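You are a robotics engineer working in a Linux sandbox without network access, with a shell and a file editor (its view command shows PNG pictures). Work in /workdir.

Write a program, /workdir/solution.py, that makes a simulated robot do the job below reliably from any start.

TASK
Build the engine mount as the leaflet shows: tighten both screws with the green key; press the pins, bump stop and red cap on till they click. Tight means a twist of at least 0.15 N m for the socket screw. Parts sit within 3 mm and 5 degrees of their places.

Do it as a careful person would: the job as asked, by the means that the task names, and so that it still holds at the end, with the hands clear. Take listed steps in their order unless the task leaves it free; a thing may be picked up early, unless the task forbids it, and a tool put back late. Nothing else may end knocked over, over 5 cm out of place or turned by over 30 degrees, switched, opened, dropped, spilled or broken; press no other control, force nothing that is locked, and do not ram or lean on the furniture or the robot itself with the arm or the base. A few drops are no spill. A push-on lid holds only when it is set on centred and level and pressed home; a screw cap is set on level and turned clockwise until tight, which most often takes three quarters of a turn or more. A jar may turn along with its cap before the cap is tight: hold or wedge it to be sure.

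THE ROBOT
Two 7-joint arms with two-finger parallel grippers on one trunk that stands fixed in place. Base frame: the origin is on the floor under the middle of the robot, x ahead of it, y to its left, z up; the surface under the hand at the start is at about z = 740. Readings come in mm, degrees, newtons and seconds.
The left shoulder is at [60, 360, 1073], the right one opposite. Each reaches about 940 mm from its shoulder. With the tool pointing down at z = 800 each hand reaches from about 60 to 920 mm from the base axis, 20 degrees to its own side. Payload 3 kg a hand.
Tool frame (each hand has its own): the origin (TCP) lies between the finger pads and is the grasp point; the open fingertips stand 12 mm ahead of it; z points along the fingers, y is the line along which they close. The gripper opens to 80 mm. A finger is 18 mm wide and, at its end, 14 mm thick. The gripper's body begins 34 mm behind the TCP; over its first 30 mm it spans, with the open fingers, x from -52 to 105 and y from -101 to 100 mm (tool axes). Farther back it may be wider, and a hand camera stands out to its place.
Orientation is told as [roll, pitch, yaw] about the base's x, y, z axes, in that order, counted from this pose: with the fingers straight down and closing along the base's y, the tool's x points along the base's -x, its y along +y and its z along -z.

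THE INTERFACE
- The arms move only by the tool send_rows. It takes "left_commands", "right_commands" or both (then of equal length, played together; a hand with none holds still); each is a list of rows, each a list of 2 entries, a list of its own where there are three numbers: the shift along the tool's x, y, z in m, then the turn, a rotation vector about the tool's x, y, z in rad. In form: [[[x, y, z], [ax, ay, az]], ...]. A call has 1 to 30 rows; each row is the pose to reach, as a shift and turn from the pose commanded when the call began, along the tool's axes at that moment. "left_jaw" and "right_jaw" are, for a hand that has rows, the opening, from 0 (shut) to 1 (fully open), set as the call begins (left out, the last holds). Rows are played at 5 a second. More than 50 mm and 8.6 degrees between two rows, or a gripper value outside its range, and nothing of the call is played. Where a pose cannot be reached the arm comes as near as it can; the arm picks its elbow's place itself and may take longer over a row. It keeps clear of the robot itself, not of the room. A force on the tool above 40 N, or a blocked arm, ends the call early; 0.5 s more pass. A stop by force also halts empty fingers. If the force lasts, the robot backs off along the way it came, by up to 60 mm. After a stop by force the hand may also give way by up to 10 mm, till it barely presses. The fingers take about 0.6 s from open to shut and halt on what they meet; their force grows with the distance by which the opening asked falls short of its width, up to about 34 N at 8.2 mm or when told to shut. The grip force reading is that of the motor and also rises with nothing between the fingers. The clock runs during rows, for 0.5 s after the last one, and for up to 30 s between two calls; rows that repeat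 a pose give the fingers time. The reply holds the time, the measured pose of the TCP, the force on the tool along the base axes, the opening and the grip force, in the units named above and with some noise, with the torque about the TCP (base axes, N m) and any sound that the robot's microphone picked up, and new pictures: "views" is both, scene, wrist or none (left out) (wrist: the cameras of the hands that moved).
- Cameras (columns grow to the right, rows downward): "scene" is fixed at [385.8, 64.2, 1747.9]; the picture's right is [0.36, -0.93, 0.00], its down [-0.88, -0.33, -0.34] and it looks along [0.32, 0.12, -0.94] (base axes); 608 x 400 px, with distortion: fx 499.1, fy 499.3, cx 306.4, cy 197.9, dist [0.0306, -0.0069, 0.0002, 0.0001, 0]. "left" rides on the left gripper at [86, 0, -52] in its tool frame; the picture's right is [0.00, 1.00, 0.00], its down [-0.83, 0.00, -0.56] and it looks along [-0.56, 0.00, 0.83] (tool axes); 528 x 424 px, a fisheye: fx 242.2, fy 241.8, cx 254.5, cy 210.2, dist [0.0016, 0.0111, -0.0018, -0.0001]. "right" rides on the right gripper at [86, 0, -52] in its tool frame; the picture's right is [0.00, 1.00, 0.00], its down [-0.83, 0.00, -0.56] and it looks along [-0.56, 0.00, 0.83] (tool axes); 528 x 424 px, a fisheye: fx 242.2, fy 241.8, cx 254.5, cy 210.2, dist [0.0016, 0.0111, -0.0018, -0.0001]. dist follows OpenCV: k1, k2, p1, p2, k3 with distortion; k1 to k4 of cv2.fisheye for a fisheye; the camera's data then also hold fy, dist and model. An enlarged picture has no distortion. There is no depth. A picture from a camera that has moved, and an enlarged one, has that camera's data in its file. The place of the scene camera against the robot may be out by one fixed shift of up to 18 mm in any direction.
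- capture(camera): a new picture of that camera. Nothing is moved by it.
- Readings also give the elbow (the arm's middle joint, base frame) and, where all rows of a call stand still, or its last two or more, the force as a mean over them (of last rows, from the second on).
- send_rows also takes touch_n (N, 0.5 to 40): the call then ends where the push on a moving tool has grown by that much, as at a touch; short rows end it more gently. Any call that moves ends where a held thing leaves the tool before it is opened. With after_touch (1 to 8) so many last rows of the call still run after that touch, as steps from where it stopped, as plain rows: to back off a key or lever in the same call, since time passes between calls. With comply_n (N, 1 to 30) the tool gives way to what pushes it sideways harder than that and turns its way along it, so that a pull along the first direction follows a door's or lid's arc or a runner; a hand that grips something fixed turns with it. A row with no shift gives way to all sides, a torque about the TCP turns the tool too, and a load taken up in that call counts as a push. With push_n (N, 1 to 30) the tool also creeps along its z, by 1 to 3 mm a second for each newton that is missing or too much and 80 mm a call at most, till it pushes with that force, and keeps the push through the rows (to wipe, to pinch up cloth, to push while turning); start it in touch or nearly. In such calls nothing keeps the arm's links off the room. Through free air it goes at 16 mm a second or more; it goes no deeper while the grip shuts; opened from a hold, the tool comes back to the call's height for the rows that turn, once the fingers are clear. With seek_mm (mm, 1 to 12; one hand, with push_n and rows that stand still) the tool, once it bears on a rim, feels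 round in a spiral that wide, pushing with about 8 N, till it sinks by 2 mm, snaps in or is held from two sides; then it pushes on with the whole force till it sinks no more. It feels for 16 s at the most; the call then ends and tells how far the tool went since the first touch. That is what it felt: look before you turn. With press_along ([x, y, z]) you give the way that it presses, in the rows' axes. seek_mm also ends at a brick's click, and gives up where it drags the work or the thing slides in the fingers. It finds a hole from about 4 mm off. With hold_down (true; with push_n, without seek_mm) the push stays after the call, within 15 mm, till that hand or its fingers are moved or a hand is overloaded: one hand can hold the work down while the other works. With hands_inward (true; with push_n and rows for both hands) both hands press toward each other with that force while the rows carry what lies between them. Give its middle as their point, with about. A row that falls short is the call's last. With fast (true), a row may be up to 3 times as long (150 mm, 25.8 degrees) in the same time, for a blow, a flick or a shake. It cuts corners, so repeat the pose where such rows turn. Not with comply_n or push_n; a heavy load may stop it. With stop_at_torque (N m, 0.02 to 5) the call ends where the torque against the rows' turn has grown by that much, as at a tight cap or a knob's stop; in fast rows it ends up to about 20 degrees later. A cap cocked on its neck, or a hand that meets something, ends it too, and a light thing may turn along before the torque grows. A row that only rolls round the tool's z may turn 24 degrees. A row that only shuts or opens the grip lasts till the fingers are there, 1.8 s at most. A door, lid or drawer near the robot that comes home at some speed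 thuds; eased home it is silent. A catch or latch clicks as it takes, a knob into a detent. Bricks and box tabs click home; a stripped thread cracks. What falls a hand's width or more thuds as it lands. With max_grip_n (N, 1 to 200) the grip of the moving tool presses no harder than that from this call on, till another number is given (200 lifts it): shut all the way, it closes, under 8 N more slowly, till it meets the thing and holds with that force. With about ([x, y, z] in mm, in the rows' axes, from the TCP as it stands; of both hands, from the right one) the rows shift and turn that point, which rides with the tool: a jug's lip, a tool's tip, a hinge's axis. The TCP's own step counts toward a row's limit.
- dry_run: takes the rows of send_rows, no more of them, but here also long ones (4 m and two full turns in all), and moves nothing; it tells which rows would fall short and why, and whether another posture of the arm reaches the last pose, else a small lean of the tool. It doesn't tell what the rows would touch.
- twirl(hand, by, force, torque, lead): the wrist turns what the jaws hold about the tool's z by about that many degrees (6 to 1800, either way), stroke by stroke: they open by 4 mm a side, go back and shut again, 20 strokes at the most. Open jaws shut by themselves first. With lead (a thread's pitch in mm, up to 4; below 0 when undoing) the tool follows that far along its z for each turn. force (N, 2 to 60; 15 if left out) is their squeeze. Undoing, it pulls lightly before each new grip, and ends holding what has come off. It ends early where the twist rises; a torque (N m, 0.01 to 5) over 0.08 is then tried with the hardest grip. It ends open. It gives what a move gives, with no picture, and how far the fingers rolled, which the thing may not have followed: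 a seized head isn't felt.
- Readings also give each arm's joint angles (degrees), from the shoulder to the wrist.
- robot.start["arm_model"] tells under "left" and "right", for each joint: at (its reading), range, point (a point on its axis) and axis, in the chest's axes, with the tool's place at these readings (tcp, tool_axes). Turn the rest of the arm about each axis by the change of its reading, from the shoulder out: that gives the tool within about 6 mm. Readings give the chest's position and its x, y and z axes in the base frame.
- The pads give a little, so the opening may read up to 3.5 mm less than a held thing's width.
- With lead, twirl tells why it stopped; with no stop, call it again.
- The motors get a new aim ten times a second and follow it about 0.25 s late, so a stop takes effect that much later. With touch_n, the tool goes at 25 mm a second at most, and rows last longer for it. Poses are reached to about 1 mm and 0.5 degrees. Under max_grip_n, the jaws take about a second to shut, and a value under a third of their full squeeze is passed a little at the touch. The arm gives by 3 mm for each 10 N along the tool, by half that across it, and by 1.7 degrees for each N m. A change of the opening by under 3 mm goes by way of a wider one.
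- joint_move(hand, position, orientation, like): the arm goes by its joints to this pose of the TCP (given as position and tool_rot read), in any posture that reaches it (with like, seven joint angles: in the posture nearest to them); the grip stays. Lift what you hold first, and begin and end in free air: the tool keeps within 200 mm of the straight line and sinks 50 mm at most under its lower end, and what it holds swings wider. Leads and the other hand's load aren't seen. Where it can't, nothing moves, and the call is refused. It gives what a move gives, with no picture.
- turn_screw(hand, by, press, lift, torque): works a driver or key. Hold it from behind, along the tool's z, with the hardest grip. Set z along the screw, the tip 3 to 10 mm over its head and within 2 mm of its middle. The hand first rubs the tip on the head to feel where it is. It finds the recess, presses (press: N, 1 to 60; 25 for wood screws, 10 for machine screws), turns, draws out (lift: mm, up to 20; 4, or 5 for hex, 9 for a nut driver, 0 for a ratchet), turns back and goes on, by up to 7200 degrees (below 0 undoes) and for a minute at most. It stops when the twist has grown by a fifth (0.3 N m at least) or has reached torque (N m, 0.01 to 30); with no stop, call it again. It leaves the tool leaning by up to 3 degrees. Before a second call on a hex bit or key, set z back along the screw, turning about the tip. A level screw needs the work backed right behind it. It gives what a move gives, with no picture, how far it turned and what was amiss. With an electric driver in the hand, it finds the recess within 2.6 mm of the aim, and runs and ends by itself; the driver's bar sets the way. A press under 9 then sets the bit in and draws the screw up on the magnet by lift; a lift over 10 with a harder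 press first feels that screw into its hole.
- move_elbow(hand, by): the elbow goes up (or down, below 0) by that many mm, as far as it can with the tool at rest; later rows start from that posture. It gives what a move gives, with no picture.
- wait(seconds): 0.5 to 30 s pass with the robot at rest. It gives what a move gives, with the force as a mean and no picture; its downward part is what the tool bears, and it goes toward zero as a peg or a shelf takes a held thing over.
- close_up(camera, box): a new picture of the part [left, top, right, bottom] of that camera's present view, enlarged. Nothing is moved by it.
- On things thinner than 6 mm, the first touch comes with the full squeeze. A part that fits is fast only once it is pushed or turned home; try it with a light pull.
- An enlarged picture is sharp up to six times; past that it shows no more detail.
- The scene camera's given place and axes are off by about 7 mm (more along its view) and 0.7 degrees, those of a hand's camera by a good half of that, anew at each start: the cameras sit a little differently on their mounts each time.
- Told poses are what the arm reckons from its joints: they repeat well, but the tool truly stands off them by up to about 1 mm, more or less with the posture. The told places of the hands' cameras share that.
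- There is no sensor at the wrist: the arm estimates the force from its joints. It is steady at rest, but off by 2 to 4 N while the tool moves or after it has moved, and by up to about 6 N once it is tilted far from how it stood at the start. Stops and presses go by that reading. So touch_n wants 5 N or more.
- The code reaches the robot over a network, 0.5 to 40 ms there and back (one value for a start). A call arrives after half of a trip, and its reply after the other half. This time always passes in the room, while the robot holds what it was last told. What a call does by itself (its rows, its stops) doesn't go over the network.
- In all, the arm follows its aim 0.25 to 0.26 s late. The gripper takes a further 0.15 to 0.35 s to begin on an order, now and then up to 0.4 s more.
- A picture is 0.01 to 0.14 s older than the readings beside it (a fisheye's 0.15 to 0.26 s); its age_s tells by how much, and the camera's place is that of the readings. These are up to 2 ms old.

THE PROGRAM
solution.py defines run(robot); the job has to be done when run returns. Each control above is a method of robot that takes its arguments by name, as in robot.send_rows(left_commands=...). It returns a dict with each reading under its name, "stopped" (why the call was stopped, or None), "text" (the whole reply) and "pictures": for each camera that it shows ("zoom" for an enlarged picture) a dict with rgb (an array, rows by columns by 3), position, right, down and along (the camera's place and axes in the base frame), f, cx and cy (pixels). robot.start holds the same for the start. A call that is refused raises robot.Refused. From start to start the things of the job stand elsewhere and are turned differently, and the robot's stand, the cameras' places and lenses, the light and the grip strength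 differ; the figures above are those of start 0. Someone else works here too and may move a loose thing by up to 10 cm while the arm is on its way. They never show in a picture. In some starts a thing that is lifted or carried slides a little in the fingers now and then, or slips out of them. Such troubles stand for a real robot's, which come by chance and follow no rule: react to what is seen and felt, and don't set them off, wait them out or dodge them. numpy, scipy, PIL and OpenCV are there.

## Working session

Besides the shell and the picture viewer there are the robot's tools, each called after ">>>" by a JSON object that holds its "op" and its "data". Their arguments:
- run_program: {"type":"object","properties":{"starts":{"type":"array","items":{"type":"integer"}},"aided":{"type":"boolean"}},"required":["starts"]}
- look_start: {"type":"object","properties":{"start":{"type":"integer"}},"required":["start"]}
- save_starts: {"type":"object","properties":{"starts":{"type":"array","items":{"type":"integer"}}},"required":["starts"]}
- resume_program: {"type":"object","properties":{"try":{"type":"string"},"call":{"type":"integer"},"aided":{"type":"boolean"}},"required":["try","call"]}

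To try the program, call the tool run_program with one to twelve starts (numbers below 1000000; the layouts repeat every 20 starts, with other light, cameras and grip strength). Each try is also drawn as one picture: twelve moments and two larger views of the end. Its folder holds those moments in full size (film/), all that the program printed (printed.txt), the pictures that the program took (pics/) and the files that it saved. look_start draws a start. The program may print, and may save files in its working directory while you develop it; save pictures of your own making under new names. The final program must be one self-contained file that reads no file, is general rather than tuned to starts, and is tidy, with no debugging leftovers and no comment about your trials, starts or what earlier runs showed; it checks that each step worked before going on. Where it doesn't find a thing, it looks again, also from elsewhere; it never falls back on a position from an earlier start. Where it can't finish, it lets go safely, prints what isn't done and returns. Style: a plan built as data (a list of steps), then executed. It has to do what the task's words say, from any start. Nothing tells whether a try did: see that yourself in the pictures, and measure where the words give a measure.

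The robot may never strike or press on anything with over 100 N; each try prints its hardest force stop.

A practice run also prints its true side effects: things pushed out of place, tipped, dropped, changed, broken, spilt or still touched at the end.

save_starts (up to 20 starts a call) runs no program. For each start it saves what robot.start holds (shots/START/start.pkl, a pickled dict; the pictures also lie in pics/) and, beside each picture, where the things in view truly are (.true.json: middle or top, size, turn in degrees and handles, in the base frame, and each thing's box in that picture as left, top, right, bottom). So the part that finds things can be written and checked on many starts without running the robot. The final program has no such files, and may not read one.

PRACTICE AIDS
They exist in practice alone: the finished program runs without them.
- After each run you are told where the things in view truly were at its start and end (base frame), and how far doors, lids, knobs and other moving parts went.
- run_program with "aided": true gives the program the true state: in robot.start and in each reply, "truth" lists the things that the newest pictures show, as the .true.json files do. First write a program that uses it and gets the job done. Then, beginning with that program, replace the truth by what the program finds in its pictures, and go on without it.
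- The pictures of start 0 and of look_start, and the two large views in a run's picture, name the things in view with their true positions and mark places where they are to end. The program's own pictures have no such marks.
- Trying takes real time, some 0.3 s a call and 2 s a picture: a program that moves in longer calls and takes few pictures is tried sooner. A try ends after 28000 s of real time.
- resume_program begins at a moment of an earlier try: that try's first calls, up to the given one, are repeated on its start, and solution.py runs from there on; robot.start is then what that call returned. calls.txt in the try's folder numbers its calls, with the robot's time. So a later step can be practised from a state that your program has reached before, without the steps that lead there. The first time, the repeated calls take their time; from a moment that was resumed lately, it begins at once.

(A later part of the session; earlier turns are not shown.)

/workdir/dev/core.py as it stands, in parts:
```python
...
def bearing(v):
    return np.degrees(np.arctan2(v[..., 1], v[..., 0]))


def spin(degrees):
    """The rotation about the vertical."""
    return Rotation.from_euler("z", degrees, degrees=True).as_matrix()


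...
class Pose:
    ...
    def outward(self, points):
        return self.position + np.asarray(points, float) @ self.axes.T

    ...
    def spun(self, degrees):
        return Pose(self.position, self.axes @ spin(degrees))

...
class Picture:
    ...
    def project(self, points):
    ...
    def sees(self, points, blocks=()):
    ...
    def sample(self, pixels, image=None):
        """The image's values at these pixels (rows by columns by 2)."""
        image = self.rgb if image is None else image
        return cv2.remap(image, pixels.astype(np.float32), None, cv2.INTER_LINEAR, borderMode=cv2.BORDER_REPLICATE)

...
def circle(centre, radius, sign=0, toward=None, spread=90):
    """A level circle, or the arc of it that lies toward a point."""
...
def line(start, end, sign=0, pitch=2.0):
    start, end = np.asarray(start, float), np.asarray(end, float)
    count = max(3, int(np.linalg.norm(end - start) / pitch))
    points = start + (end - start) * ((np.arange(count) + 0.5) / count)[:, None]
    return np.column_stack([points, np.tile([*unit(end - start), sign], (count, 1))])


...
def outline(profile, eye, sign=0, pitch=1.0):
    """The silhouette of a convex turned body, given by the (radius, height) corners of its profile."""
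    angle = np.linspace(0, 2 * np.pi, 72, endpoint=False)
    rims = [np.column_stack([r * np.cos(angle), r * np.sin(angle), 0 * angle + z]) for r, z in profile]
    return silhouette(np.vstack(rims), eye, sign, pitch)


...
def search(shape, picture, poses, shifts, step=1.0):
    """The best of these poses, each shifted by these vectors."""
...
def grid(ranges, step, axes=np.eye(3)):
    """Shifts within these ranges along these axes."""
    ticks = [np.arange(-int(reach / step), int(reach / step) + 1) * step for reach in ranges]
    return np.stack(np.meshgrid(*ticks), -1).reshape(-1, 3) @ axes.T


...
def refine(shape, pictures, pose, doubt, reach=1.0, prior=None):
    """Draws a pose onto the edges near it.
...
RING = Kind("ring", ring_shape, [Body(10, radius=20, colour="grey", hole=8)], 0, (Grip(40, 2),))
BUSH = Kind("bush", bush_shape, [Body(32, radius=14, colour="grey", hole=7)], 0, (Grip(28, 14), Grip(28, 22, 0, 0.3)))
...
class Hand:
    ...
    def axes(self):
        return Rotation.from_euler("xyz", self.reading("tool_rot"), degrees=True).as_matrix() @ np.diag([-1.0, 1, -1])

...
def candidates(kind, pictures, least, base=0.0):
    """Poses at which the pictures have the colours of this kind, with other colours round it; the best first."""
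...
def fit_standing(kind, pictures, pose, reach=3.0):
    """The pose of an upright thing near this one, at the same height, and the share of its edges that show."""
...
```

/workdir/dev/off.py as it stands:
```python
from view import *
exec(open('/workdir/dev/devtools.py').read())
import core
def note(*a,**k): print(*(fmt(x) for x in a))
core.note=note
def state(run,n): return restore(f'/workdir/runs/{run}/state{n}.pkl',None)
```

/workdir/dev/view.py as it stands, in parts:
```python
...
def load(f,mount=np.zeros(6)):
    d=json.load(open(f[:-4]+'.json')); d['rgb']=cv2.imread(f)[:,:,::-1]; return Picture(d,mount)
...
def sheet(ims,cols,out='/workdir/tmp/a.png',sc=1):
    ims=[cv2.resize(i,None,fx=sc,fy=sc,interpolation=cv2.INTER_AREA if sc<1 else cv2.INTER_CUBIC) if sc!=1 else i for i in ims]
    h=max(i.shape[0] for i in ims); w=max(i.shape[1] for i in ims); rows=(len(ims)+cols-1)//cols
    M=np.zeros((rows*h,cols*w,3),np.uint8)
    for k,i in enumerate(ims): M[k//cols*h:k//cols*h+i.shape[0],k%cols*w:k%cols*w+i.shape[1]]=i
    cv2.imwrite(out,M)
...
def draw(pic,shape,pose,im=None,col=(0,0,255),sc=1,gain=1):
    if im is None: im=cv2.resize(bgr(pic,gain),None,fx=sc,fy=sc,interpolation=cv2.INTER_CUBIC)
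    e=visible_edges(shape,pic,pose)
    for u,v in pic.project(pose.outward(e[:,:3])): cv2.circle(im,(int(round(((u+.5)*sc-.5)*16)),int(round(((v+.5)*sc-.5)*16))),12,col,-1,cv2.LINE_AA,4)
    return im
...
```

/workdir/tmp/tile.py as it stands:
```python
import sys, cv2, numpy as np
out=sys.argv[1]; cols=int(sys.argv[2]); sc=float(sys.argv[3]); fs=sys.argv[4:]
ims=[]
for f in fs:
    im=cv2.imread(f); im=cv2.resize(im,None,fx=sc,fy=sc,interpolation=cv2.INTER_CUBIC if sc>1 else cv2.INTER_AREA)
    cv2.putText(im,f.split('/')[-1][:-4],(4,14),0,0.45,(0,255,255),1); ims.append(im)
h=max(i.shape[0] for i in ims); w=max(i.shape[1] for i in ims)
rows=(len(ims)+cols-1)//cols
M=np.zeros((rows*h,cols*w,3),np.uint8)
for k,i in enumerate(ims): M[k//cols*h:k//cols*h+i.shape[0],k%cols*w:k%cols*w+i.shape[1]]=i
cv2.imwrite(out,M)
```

```bash
cd /workdir && cat > dev/t8.py <<'E'
from off import *
job=state('025_start2',12); h=job.hands['right']
def sock(sign,rim):
    def shape(eye):
        side = [np.array([3.15, y, 4.3 + np.hypot(3.15, y)]) for y in np.linspace(-1.7, 1.7, 4)]
        e=[line(spin(a) @ s, spin(a) @ t, sign) for a in range(30, 360, 60) for s, t in zip(side, side[1:])]
        return np.vstack(e)
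    return shape
def head(eye):
    return np.vstack([outline([(6.4, 0), (6.4, 7.6), (6.0, 8)], eye, 1, 0.5), circle((0,0,8),3.7,0)])
ims=[]
for f,p in (('025_start2/pics/408',(818,-115,824)),('025_start2/pics/410',(818,-205,824)),('022_start2/pics/407',(818,-115,824)),('022_start2/pics/410',(818,-205,824))):
    pic=load(f'/workdir/runs/{f}_zoom.png',h.mount); P=Pose(np.array(p,float))
    P=search(head,pic,[P],grid([4,4,0],.4),.5); P,s=refine(head,[pic],P,[3,3,0,0,0,0],.6)
    out=[]
    for sign in (1,0,-1):
        sh=sock(sign,0)
        Q=search(sh,pic,[P.spun(t) for t in range(-30,30,4)],grid([0,0,0],1),.25)
        Q,s2=refine(sh,[pic],Q,[.05,.05,0,0,0,10],.3); out+=[Q.yaw,s2]
        if sign==0: im=draw(pic,sh,Q,draw(pic,head,P,col=(0,255,0),gain=1.5))
    print(f,P.position,round(s,2),np.array(out)); c=pic.project(P.outward([0,0,8])).astype(int); ims.append(im[max(c[1]-130,0):c[1]+130,max(c[0]-130,0):c[0]+130])
sheet(ims,4,sc=1.5)
E
cd dev && python3 t8.py
```

```text
025_start2/pics/408 [ 818.48 -115.34  824.  ] 0.94 [-11.97   0.02 -11.21   0.09  16.24   0.07]
025_start2/pics/410 [ 819.54 -205.28  824.  ] 0.98 [-27.89   0.06 -26.53   0.13  13.46   0.08]
022_start2/pics/407 [ 819.08 -118.03  824.  ] 0.71 [-6.6   0.75 -6.61  0.75 -2.    0.  ]
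022_start2/pics/410 [ 818.6 -205.9  824. ] 0.54 [ 10.72   0.14  10.72   0.16 -11.96   0.03]
```

View /workdir/tmp/a.png

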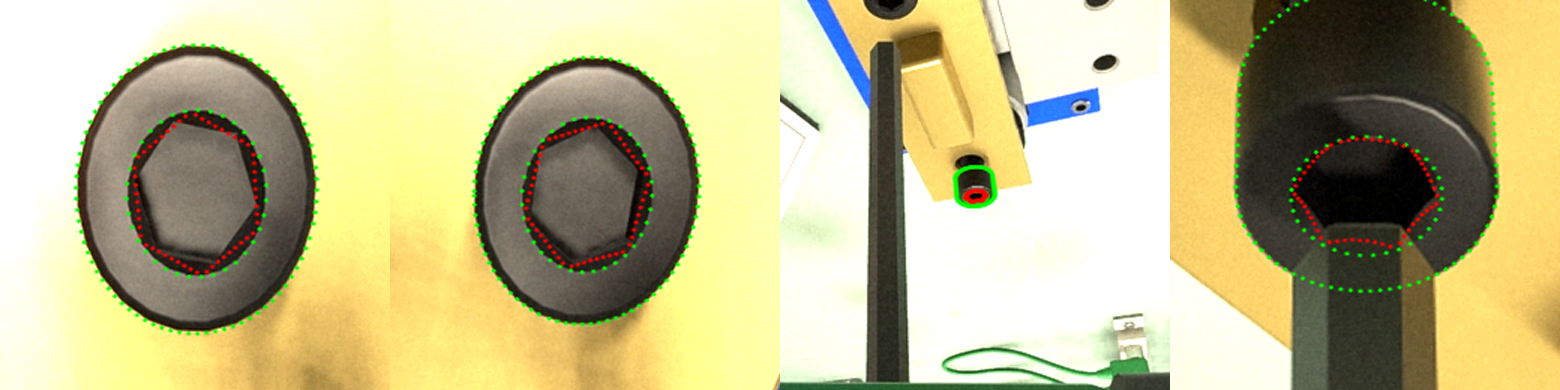

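```bash
cd /workdir && cat > dev/t8.py <<'E'
from off import *
job=state('025_start2',12); h=job.hands['right']
def head(eye):
    return np.vstack([outline([(6.4, 0), (6.4, 7.6), (6.0, 8)], eye, 1, 0.5), circle((0,0,8),3.7,0)])
def socket_turn(picture, top, r=3.45):
    offsets = grid([3.6, 3.6, 0], 0.08).reshape(91, 91, 3)
    by_y, by_x = np.gradient(cv2.GaussianBlur(picture.sample(picture.project(top + offsets)).mean(-1), (0, 0), 1.3))
    slopes = (by_x + 1j * by_y)[np.linalg.norm(offsets, axis=-1) < r]
    s=-(np.abs(slopes) ** 2 * np.exp(6j * np.angle(slopes))).sum()
    return np.degrees(np.angle(s)) / 6, abs(s)/(np.abs(slopes)**2).sum()
ims=[]
fs=[('025_start2/pics/408',(818,-115,824)),('025_start2/pics/410',(818,-205,824))]
for f,p in fs:
    pic=load(f'/workdir/runs/{f}_zoom.png',h.mount); P=Pose(np.array(p,float))
    P=search(head,pic,[P],grid([4,4,0],.4),.5); P,s=refine(head,[pic],P,[3,3,0,0,0,0],.6)
    print(f,P.position,round(s,2),[np.round(socket_turn(pic,P.outward([d,0,8]),r),2) for r in (3.3,3.45,3.6) for d in (0,.25)])
E
cd dev && python3 t8.py; cd ..; python3 tmp/tile.py tmp/a.png 5 0.55 runs/021_start2/pics/*.png runs/023_start2/pics/48[468]*.png runs/023_start2/pics/49[02]*.png
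```

```text
025_start2/pics/408 [ 818.48 -115.34  824.  ] 0.94 [array([4.12, 0.78], dtype=float32), array([3.99, 0.76], dtype=float32), array([4.12, 0.76], dtype=float32), array([3.79, 0.63], dtype=float32), array([4.59, 0.52], dtype=float32), array([4.41, 0.44], dtype=float32)]
025_start2/pics/410 [ 819.54 -205.28  824.  ] 0.98 [array([-18.71,   0.64], dtype=float32), array([-18.81,   0.61], dtype=float32), array([-18.62,   0.63], dtype=float32), array([-19.14,   0.53], dtype=float32), array([-18.89,   0.51], dtype=float32), array([-20.62,   0.41], dtype=float32)]
```

View /workdir/tmp/a.png

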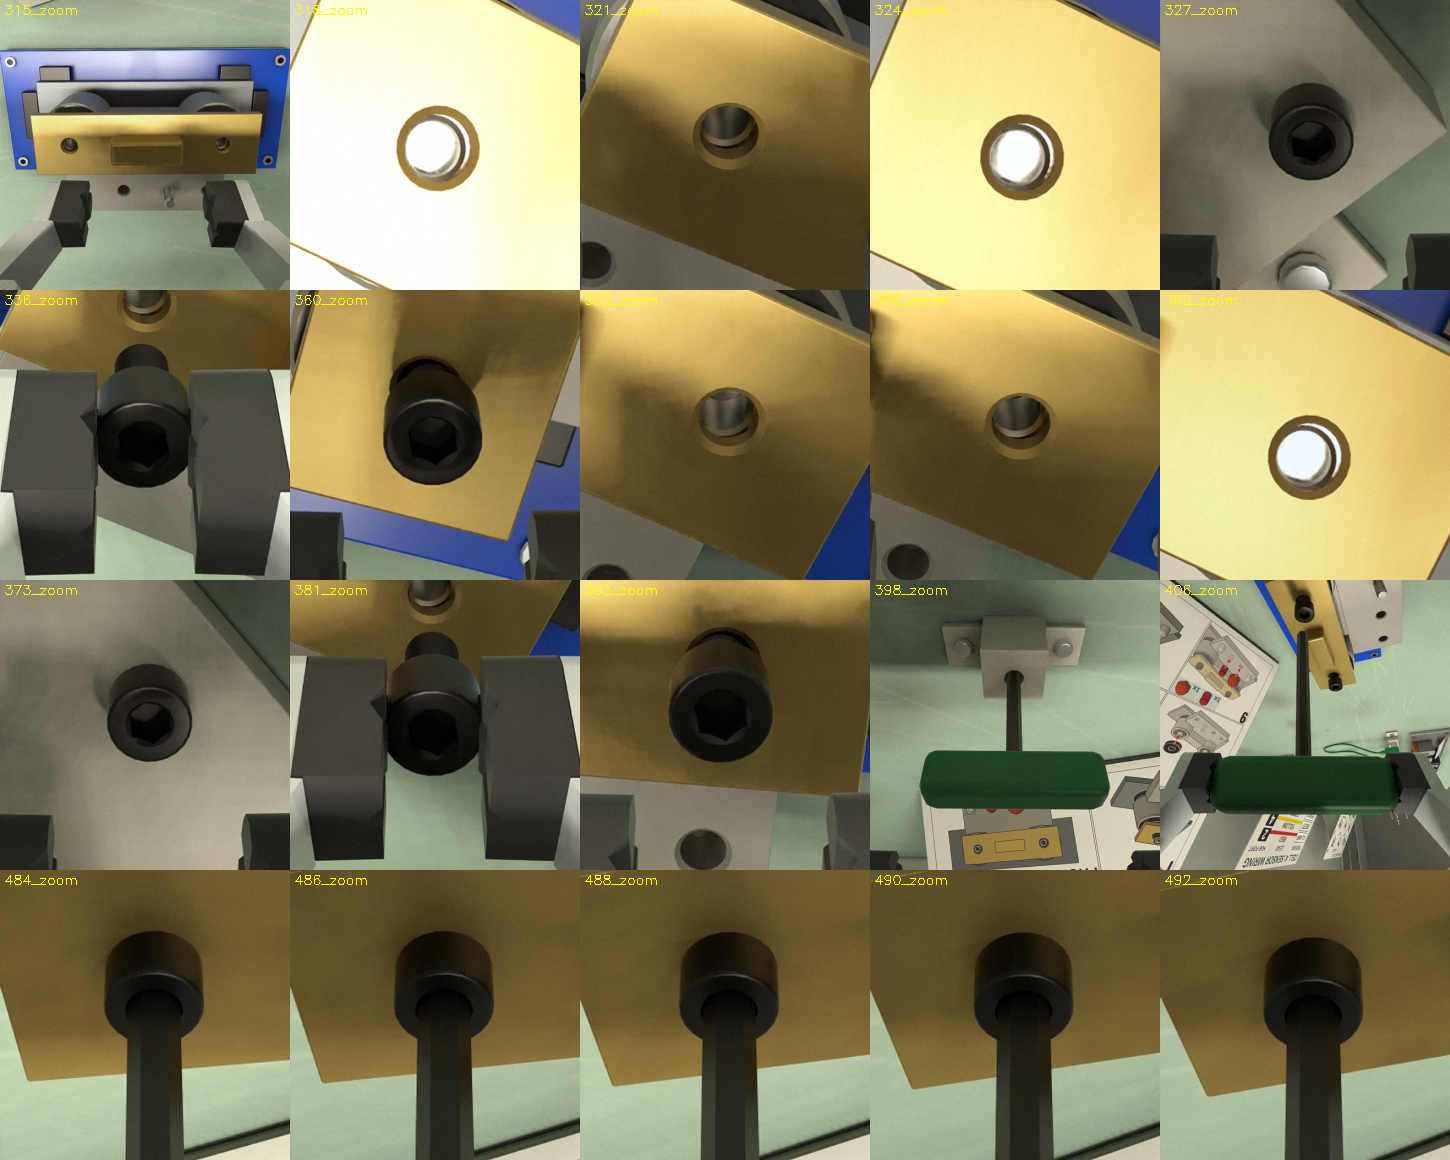

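```bash
cd /workdir && cat >> dev/t8.py <<'E'
for f,p in fs+[('021_start2/pics/360',(818,-115,824)),('021_start2/pics/393',(818,-205,824)),('021_start2/pics/327',(714,-341,756)),('021_start2/pics/373',(714,-385,756))]:
    pic=load(f'/workdir/runs/{f}_zoom.png',h.mount); P=Pose(np.array(p,float))
    P=search(head,pic,[P],grid([4,4,0],.4),.5); P,s=refine(head,[pic],P,[3,3,0,0,0,0],.6)
    t,c=socket_turn(pic,P.outward([0,0,8]),3.3); print(f,P.position,round(s,2),t,c)
    im=top(pic,P.position,7,P.position[2]+7.7,.05,0,3)
    for a in range(0,360,60):
        v=spin(t+a)[:2,0]*3.6/.05; cv2.circle(im,(int(140+v[1]),int(140+v[0])),2,(0,0,255),-1)
    ims.append(im)
sheet(ims,6)
E
cd dev && python3 t8.py | tail -6
```

```text
025_start2/pics/408 [ 818.48 -115.34  824.  ] 0.94 4.122074 0.7848863
025_start2/pics/410 [ 819.54 -205.28  824.  ] 0.98 -18.70925 0.6400538
021_start2/pics/360 [ 820.03 -116.13  824.  ] 0.57 -8.243381 0.577369
021_start2/pics/393 [ 821.29 -204.74  824.  ] 0.51 14.972111 0.65087485
021_start2/pics/327 [ 714.19 -342.31  756.  ] 0.82 1.5964451 0.5026336
021_start2/pics/373 [ 714.08 -386.08  756.  ] 0.75 1.3481561 0.47039783
```

View /workdir/tmp/a.png

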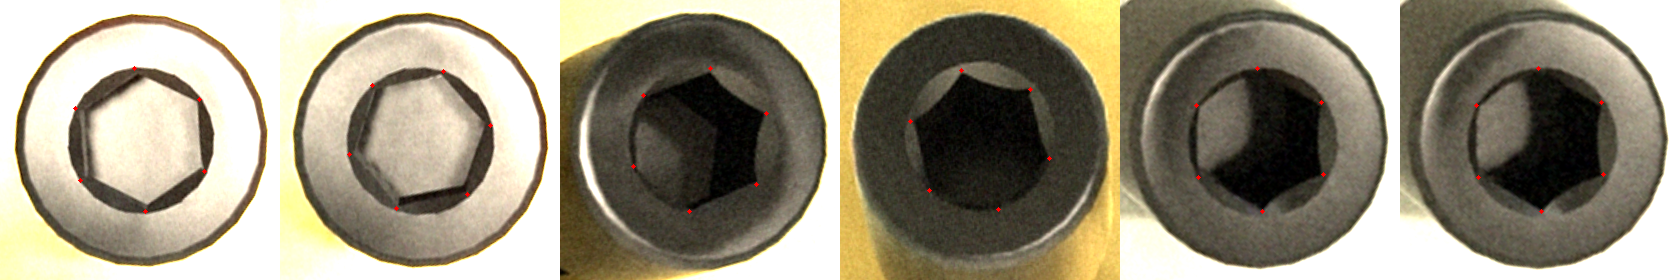

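```bash
cd /workdir && grep -E "^\[(47[2-9]|48[0-9]|49[0-3])\]" runs/025_start2/log.txt | cut -c1-520; grep -h "STOP" runs/02[1-5]*/log.txt | sed 's/^\[[0-9]*\]//; s/[0-9]\+/N/g' | sort | uniq -c | sort -rn | head; grep -h "stopped in" runs/02*/log.txt | head -2 | cut -c1-600
```

```text
[472] felt | p=[ 819.5 -204.7  913.3] F=[ 1.  -2.   0.4] M=[0.31 0.12 0.15] w=69.8 q=[ -6  47  18  79  12  45 -71] the right tool went since the : [1.4, 4.2, -5.4] stopped in row 3 (right hand): it sank and bears again, or is held from two sides; the commanded pose is now the measured one
[473] stroke 2 False [ 818.36 -206.1   825.02] 120.00 [-0.02  0.05  0.21]
[475] lowered True [ 0.78 -0.24  7.9 ] | p=[ 817.9 -209.3  918. ] F=[-0.2 -0.8 -0.2] M=[0.11 0.   0.09] w=69.8 q=[ -5  45  18  81  14  43 -69] stopped in row 4 (right hand): the force on the tool changed by as much
[476] felt | p=[ 820.5 -206.9  912.4] F=[ 0.  -1.5  0. ] M=[ 0.38 -0.09  0.08] w=69.8 q=[ -6  47  19  80  14  44 -70] the right tool went since the : [2.4, 2.3, -5.3] stopped in row 3 (right hand): it sank and bears again, or is held from two sides; the commanded pose is now the measured one
[477] stroke 3 False [ 818.58 -206.3   824.22] 120.00 [-0.19  0.18  0.08]
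[479] lowered True [ 0.62 -0.56  7.99] | p=[ 817.1 -209.   917.3] F=[-0.3 -2.4 -0.7] M=[0.34 0.   0.18] w=69.8 q=[ -5  45  18  82  13  42 -69] stopped in row 4 (right hand): the force on the tool changed by as much
[480] felt | p=[ 820.1 -206.2  911.9] F=[-0.1  0.2  0. ] M=[ 0.23 -0.02 -0.01] w=69.8 q=[ -6  46  18  80  14  43 -69] the right tool went since the : [2.8, 2.7, -5.2] stopped in row 3 (right hand): it sank and bears again, or is held from two sides; the commanded pose is now the measured one
[481] stroke 4 False [ 818.36 -206.27  823.52] 120.00 [-0.24 -0.11  0.11]
[483] lowered True [-0.4  -0.45  8.09] | p=[ 816.4 -209.2  916.7] F=[ 0.1 -2.2 -1.2] M=[ 0.3  -0.08  0.02] w=69.8 q=[ -6  45  18  82  13  42 -69] stopped in row 4 (right hand): the force on the tool changed by as much
[484] felt | p=[ 816.7 -205.5  910.4] F=[-2.2 -1.3  6.8] M=[0.19 0.35 0.04] w=69.8 q=[ -5  46  18  82  12  42 -69] the right tool went since the : [0.1, 3.5, -6.1]
[485] stroke 5 False [ 818.57 -205.72  822.03] 120.00 [-0.06  0.05  0.13]
[487] lowered True [0.76 2.35 2.71] | p=[ 817.4 -207.7  909.8] F=[-0.4 -1.1 -0.7] M=[0.35 0.06 0.01] w=69.5 q=[ -6  46  18  82  14  41 -69] stopped in row 3 (right hand): the force on the tool changed by as much
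[488] stroke 6 False [ 818.27 -205.49  821.43] 120.00 [0.1  0.15 0.14]
[490] lowered True [1.1  2.28 3.1 ] | p=[ 817.3 -207.4  909.6] F=[ 0.3 -1.7  0.5] M=[ 0.39 -0.07  0.15] w=69.5 q=[ -6  46  18  82  14  41 -69] stopped in row 4 (right hand): the force on the tool changed by as much
[491] stroke 7 False [ 818.75 -206.16  821.23] 120.00 [-0.31  0.15 -0.02]
[493] lowered False [1.23 3.16 2.9 ] | p=[ 817.3 -206.8  909.2] F=[1.2 0.6 3.8] M=[0.41 0.12 0.19] w=69.5 q=[ -6  46  18  82  14  40 -69] 
[302] lowered [0.7  0.83 8.6 ] | p=[ 821.5 -113.6  844.1] F=[ 0.7  0.7 -0.6] M=[ 0.05  0.06 -0.03] w=11.5 q=[  -8   61   35   75  -43   37 -167] stopped in row 4 (right hand): the force on the tool changed by as much
[345] lowered [-0.16 -0.45  3.44] | p=[ 819.5 -204.5  839.8] F=[-0.1 -1.  -0.7] M=[0.21 0.02 0.16] w=11.9 q=[ -17   57   35   84  -40   32 -174] stopped in row 4 (right hand): the force on the tool changed by as much
```

```bash
cd /workdir && cat > dev/t9.py <<'E'
from off import *
run='025_start2'
calls=[int(l.split()[0]) for l in open(f'/workdir/runs/{run}/calls.txt') if 'close_up' in l]
files=sorted(glob.glob(f'/workdir/runs/{run}/pics/*_zoom.png')); F=dict(zip(calls,files))
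job=state(run,9); h=job.hands['right']; print(job.fixture.pose.position,job.fixture.pose.yaw)
ims=[]
for c,p,yaw in ((240,(684,-268,740),94),(247,(818,-160,830),0),(252,(818,-160,812),0)):
    pic=load(F[c],h.mount); P=Pose(np.array(p,float),spin(yaw))
    P=search(plate_shape,pic,[P.spun(t) for t in np.arange(-5,5,.5)],grid([4,4,0],.5),.6); P,s=refine(plate_shape,[pic],P,[3,3,1,0,0,5],1)
    print(c,P.position,P.yaw,s,'cam right',bearing(pic.axes[:,0])); ims.append(draw(pic,plate_shape,P))
sheet(ims,3)
E
cd dev && python3 t9.py; grep -E "^\[(24[0-9]|25[0-2])\]" ../runs/025_start2/log.txt | cut -c1-250
```

```text
[ 817.92 -160.09  740.  ] 0.002722229853012778
240 [ 684.9  -268.23  738.77] 93.72598740709418 0.6125587080368661 cam right 93.70514660552402
247 [ 818.91 -159.33  828.89] 0.34117591206061465 0.6362969688117119 cam right 0.19613717362367183
252 [ 816.87 -159.85  811.06] -1.0200353464329823 0.5683046557246396 cam right 0.023880801477772624
[240] pick plate <r c184 t20 w14 tip7 turn270 1.00> [ 684.19 -267.87  740.  ] [ 0.46  0.86 -0.  ] 0.40 #37
[243] gripped | p=[ 683.6 -268.3  761.1] F=[-1.4 -1.8 -1.6] M=[ 0.12 -0.01  0.05] w=13.7 q=[ 5 51  4 86 -2 63  5] 
[247] in hand  [-0.11 -0.1  -2.14] [-0.    0.45  0.  ] 0.75 #38
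[247]    firm [ 0.36  0.01 -0.  ] [ 0.03 -0.95  0.01] 0.59
[249] lowered False [ 0.57 -0.17  1.5 ] | p=[ 818.3 -160.4  833.2] F=[ 0.  -0.8  2.4] M=[ 0.21 -0.04  0.15] w=13.7 q=[13 60 -2 62 26 57 88] 
[252] placed [-0.08 -0.21 -1.36] 0.48 #39
[252] == STEP 10 fit the screw 1 t 522.20
[252] choose screw 1.12 1.12 <r c290 t40 w13 tip1.8 turn0 0.88> <r c90 t40 w13 tip1.8 turn0 0.94>
```

View /workdir/tmp/a.png

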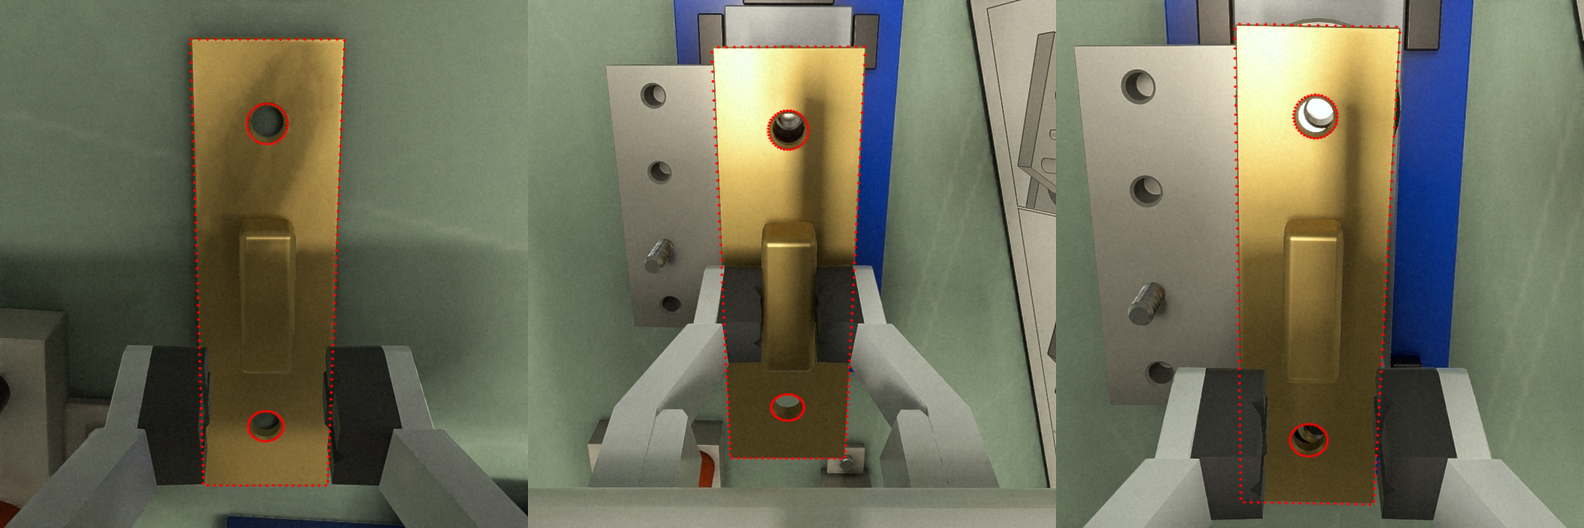

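```bash
cd /workdir && cat dev/t6.py | head -40; cat > dev/t10.py <<'E'
from off import *
import core
def pics_of(run,calls_wanted,job):
    calls=[int(l.split()[0]) for l in open(f'/workdir/runs/{run}/calls.txt') if 'close_up' in l]
    files=sorted(glob.glob(f'/workdir/runs/{run}/pics/*_zoom.png')); F=dict(zip(calls,files)); out=[]
    for i,c in enumerate(calls_wanted):
        h=job.hands['left' if i<3 else 'right']; p=load(F[c],h.mount); p.table_tint=h.table_tint; out.append(p)
    return out
for run,cs in (('025_start2',(3,5,7,10,12,14)),('025_start2',(111,113,115,118,120,122)),('025_start9',(3,5,7,10,12,14))):
    job=state(run,1); P=pics_of(run,cs,job)
    for kind in (BUSH,RING):
      for pose,like in candidates(kind,P,.4)[:7]:
        near=sorted([p for p in P if p.sees(pose.position[None])[0]],key=lambda p:np.linalg.norm(p.position-pose.position))
        if not near: continue
        a=fit_standing(kind,P,pose); b=fit_standing(kind,near[:2],pose); c=fit_standing(kind,near[:1],pose)
        print(run,kind.name,pose.position[:2],f'like {like:.2f} all {a[1]:.2f} two {b[1]:.2f} one {c[1]:.2f}',a[0].position[:2],c[0].position[:2])
E
cd dev; grep close_up ../runs/025_start9/calls.txt | head -7 | awk '{print $1}' | tr '\n' ' '; python3 t10.py
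```

```text
from view import *
import time
def pics(d):
    T={s:np.median([tint(np.float32(x['rgb'])).reshape(-1,2) for q,k,x in d['survey'] if q==s and k=='zoom'],axis=(0,1)) for s in ('left','right')}
    out=[]
    for s,k,x in d['survey']:
        if k!='zoom': continue
        p=Picture(x,d['mount'][s],table_tint=T[s]); p.sees0=p.sees
        tool=Pose(np.array([700,x['position'][1],1010.]),tool_axes(180,0)); half=40
        boxes=[((-10, half - 1.2, -7), (10, half + 15, 12.5)), ((-11.5, half + 7, -34), (11.5, half + 26, -5)),((-20, 0, -100), (20, 103, -32))]
        p.blocks=[(tool, *np.sort(np.array(box) * [1, way, 1], axis=0)) for box in boxes for way in (1, -1)]
        out.append(p)
    return out
if __name__=='__main__':
  N={'fixture':'foot','key':'key','ring':'ring','bush':'bush','cast arm':'arm','plate':'plate','cap':'cap','tray':'xx'}
  for st in map(int,sys.argv[1:]):
    d=pickle.load(open(f'/workdir/runs/009_start{st}/data.pkl','rb')); P=pics(d); t0=time.time()
    for kind in (FIXTURE,TRAY,KEY,ARM,PLATE,RING,BUSH,CAP):
        T=[np.array(t['centre']) for t in d['truth'] if N[kind.name] in t['name']]+([d['foot']+[-80,-225,0]] if kind is TRAY else [])+([d['foot']] if kind is FIXTURE else [])
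        L=[]
        for pose,sc in candidates(kind,P,0.35,4 if kind is KEY else 0):
            q,ok=fit_standing(kind,P,pose); c=q.outward([-24.5,0,0]) if kind is ARM else q.position
            e=min(np.linalg.norm((c-t)[:2]) for t in T)
            L.append(f"{sc:.2f}/{ok:.2f}"+(f"[{e:.1f}]" if e<8 else ''))
        print(st,kind.name,*L[:9])
    print('time',time.time()-t0)
3 5 7 10 12 14 16 025_start2 bush [753.5 637.5] like 0.68 all 0.17 two 0.17 one 0.17 [751.16 634.21] [751.16 634.21]
025_start2 bush [765.5  93. ] like 0.62 all 0.48 two 0.57 one 0.71 [766.17  93.94] [766.32  93.77]
025_start2 bush [753.5 310.5] like 0.61 all 0.12 two 0.12 one 0.11 [751.08 311.4 ] [750.74 312.15]
025_start2 bush [752.  688.5] like 0.61 all 0.19 two 0.19 one 0.19 [751.6  690.93] [751.6  690.93]
025_start2 bush [1008.5  627. ] like 0.60 all 0.12 two 0.12 one 0.14 [1004.16  625.88] [1004.6   625.85]
025_start2 bush [753.5 588. ] like 0.60 all 0.14 two 0.14 one 0.14 [750.95 588.1 ] [750.95 588.1 ]
025_start2 bush [753.5 361.5] like 0.58 all 0.12 two 0.12 one 0.14 [755.46 359.26] [755.54 359.13]
025_start2 ring [635. 195.] like 0.89 all 0.91 two 0.91 one 0.84 [635.54 195.08] [635.31 195.4 ]
025_start2 ring [660.5 120. ] like 0.86 all 0.70 two 0.85 one 0.83 [661.87 120.66] [662.01 120.51]
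025_start2 ring [726.5  18. ] like 0.85 all 0.72 two 0.73 one 0.91 [728.27  18.35] [728.45  18.44]
025_start2 ring [ 731. -120.] like 0.84 all 0.75 two 0.91 one 0.92 [ 732.22 -119.98] [ 731.9  -119.85]
025_start2 ring [530.  625.5] like 0.54 all 0.12 two 0.12 one 0.12 [530.11 628.37] [530.11 628.37]
025_start2 ring [ 530.  -625.5] like 0.54 all 0.08 two 0.08 one 0.08 [ 530.09 -623.58] [ 530.09 -623.58]
025_start2 ring [759.5 649.5] like 0.50 all 0.16 two 0.16 one 0.16 [761.64 646.75] [761.64 646.75]
025_start2 bush [1008.5  621. ] like 0.72 all 0.14 two 0.14 one 0.16 [1003.58  623.12] [1004.38  623.22]
025_start2 bush [755.  637.5] like 0.68 all 0.21 two 0.21 one 0.21 [756.99 639.7 ] [756.99 639.7 ]
025_start2 bush [753.5 310.5] like 0.62 all 0.13 two 0.12 one 0.15 [755.61 307.91] [755.58 308.03]
025_start2 bush [ 852.5 -379.5] like 0.60 all 0.14 two 0.12 one 0.14 [ 854.78 -378.16] [ 854.81 -378.73]
025_start2 bush [753.5 588. ] like 0.59 all 0.14 two 0.14 one 0.14 [751.24 588.52] [751.24 588.52]
025_start2 bush [752.  688.5] like 0.59 all 0.21 two 0.21 one 0.21 [752.05 691.42] [752.05 691.42]
025_start2 bush [753.5 361.5] like 0.57 all 0.13 two 0.14 one 0.20 [755.52 358.83] [755.46 358.62]
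025_start2 ring [635. 195.] like 0.90 all 0.87 two 0.87 one 0.85 [635.42 195.  ] [635.23 195.12]
025_start2 ring [660.5 120. ] like 0.86 all 0.72 two 0.83 one 0.82 [661.61 120.81] [661.73 120.82]
025_start2 ring [ 530. -624.] like 0.53 all 0.11 two 0.11 one 0.11 [ 530.32 -624.35] [ 530.32 -624.35]
025_start2 ring [530. 621.] like 0.52 all 0.14 two 0.14 one 0.14 [530.89 622.61] [530.89 622.61]
025_start2 ring [759.5 649.5] like 0.49 all 0.17 two 0.17 one 0.17 [761.95 646.9 ] [761.95 646.9 ]
025_start2 ring [582.5 -60. ] like 0.46 all 0.11 two 0.11 one 0.10 [580.94 -57.87] [580.89 -58.65]
025_start2 ring [704.  283.5] like 0.46 all 0.08 two 0.10 one 0.10 [702.46 286.41] [702.44 286.54]
025_start9 bush [753.5 409.5] like 0.64 all 0.11 two 0.11 one 0.13 [751.22 407.56] [750.74 407.76]
025_start9 bush [ 807.5 -250.5] like 0.63 all 0.49 two 0.49 one 0.53 [ 808.13 -250.65] [ 808.11 -251.13]
025_start9 bush [752. 459.] like 0.59 all 0.14 two 0.14 one 0.11 [750.2  459.33] [750.23 459.82]
025_start9 bush [779.  658.5] like 0.58 all 0.18 two 0.18 one 0.18 [775.78 658.35] [775.78 658.35]
025_start9 bush [ 854. -279.] like 0.57 all 0.12 two 0.14 one 0.17 [ 857.18 -282.07] [ 856.94 -282.37]
025_start9 bush [779.  604.5] like 0.57 all 0.17 two 0.17 one 0.17 [775.94 607.55] [775.94 607.55]
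025_start9 bush [753.5 565.5] like 0.56 all 0.15 two 0.15 one 0.15 [751.11 566.01] [751.11 566.01]
025_start9 ring [617. 129.] like 0.91 all 0.87 two 0.82 one 0.80 [616.84 127.92] [616.98 127.55]
025_start9 ring [666.5 213. ] like 0.90 all 0.88 two 0.88 one 0.80 [667.62 213.83] [667.36 214.12]
025_start9 ring [720.5 -61.5] like 0.87 all 0.89 two 0.90 one 0.89 [721.66 -61.67] [721.5  -61.64]
025_start9 ring [797. 237.] like 0.84 all 0.87 two 0.91 one 0.90 [798.57 236.49] [798.18 236.54]
025_start9 ring [ 984.5 -690. ] like 0.63 all 0.12 two 0.12 one 0.12 [ 989.74 -693.96] [ 989.74 -693.96]
025_start9 ring [ 665. -690.] like 0.52 all 0.04 two 0.04 one 0.04 [ 666.94 -693.88] [ 666.94 -693.88]
025_start9 ring [ 924.5 -690. ] like 0.49 all 0.03 two 0.03 one 0.03 [ 921.55 -690.1 ] [ 921.55 -690.1 ]
```

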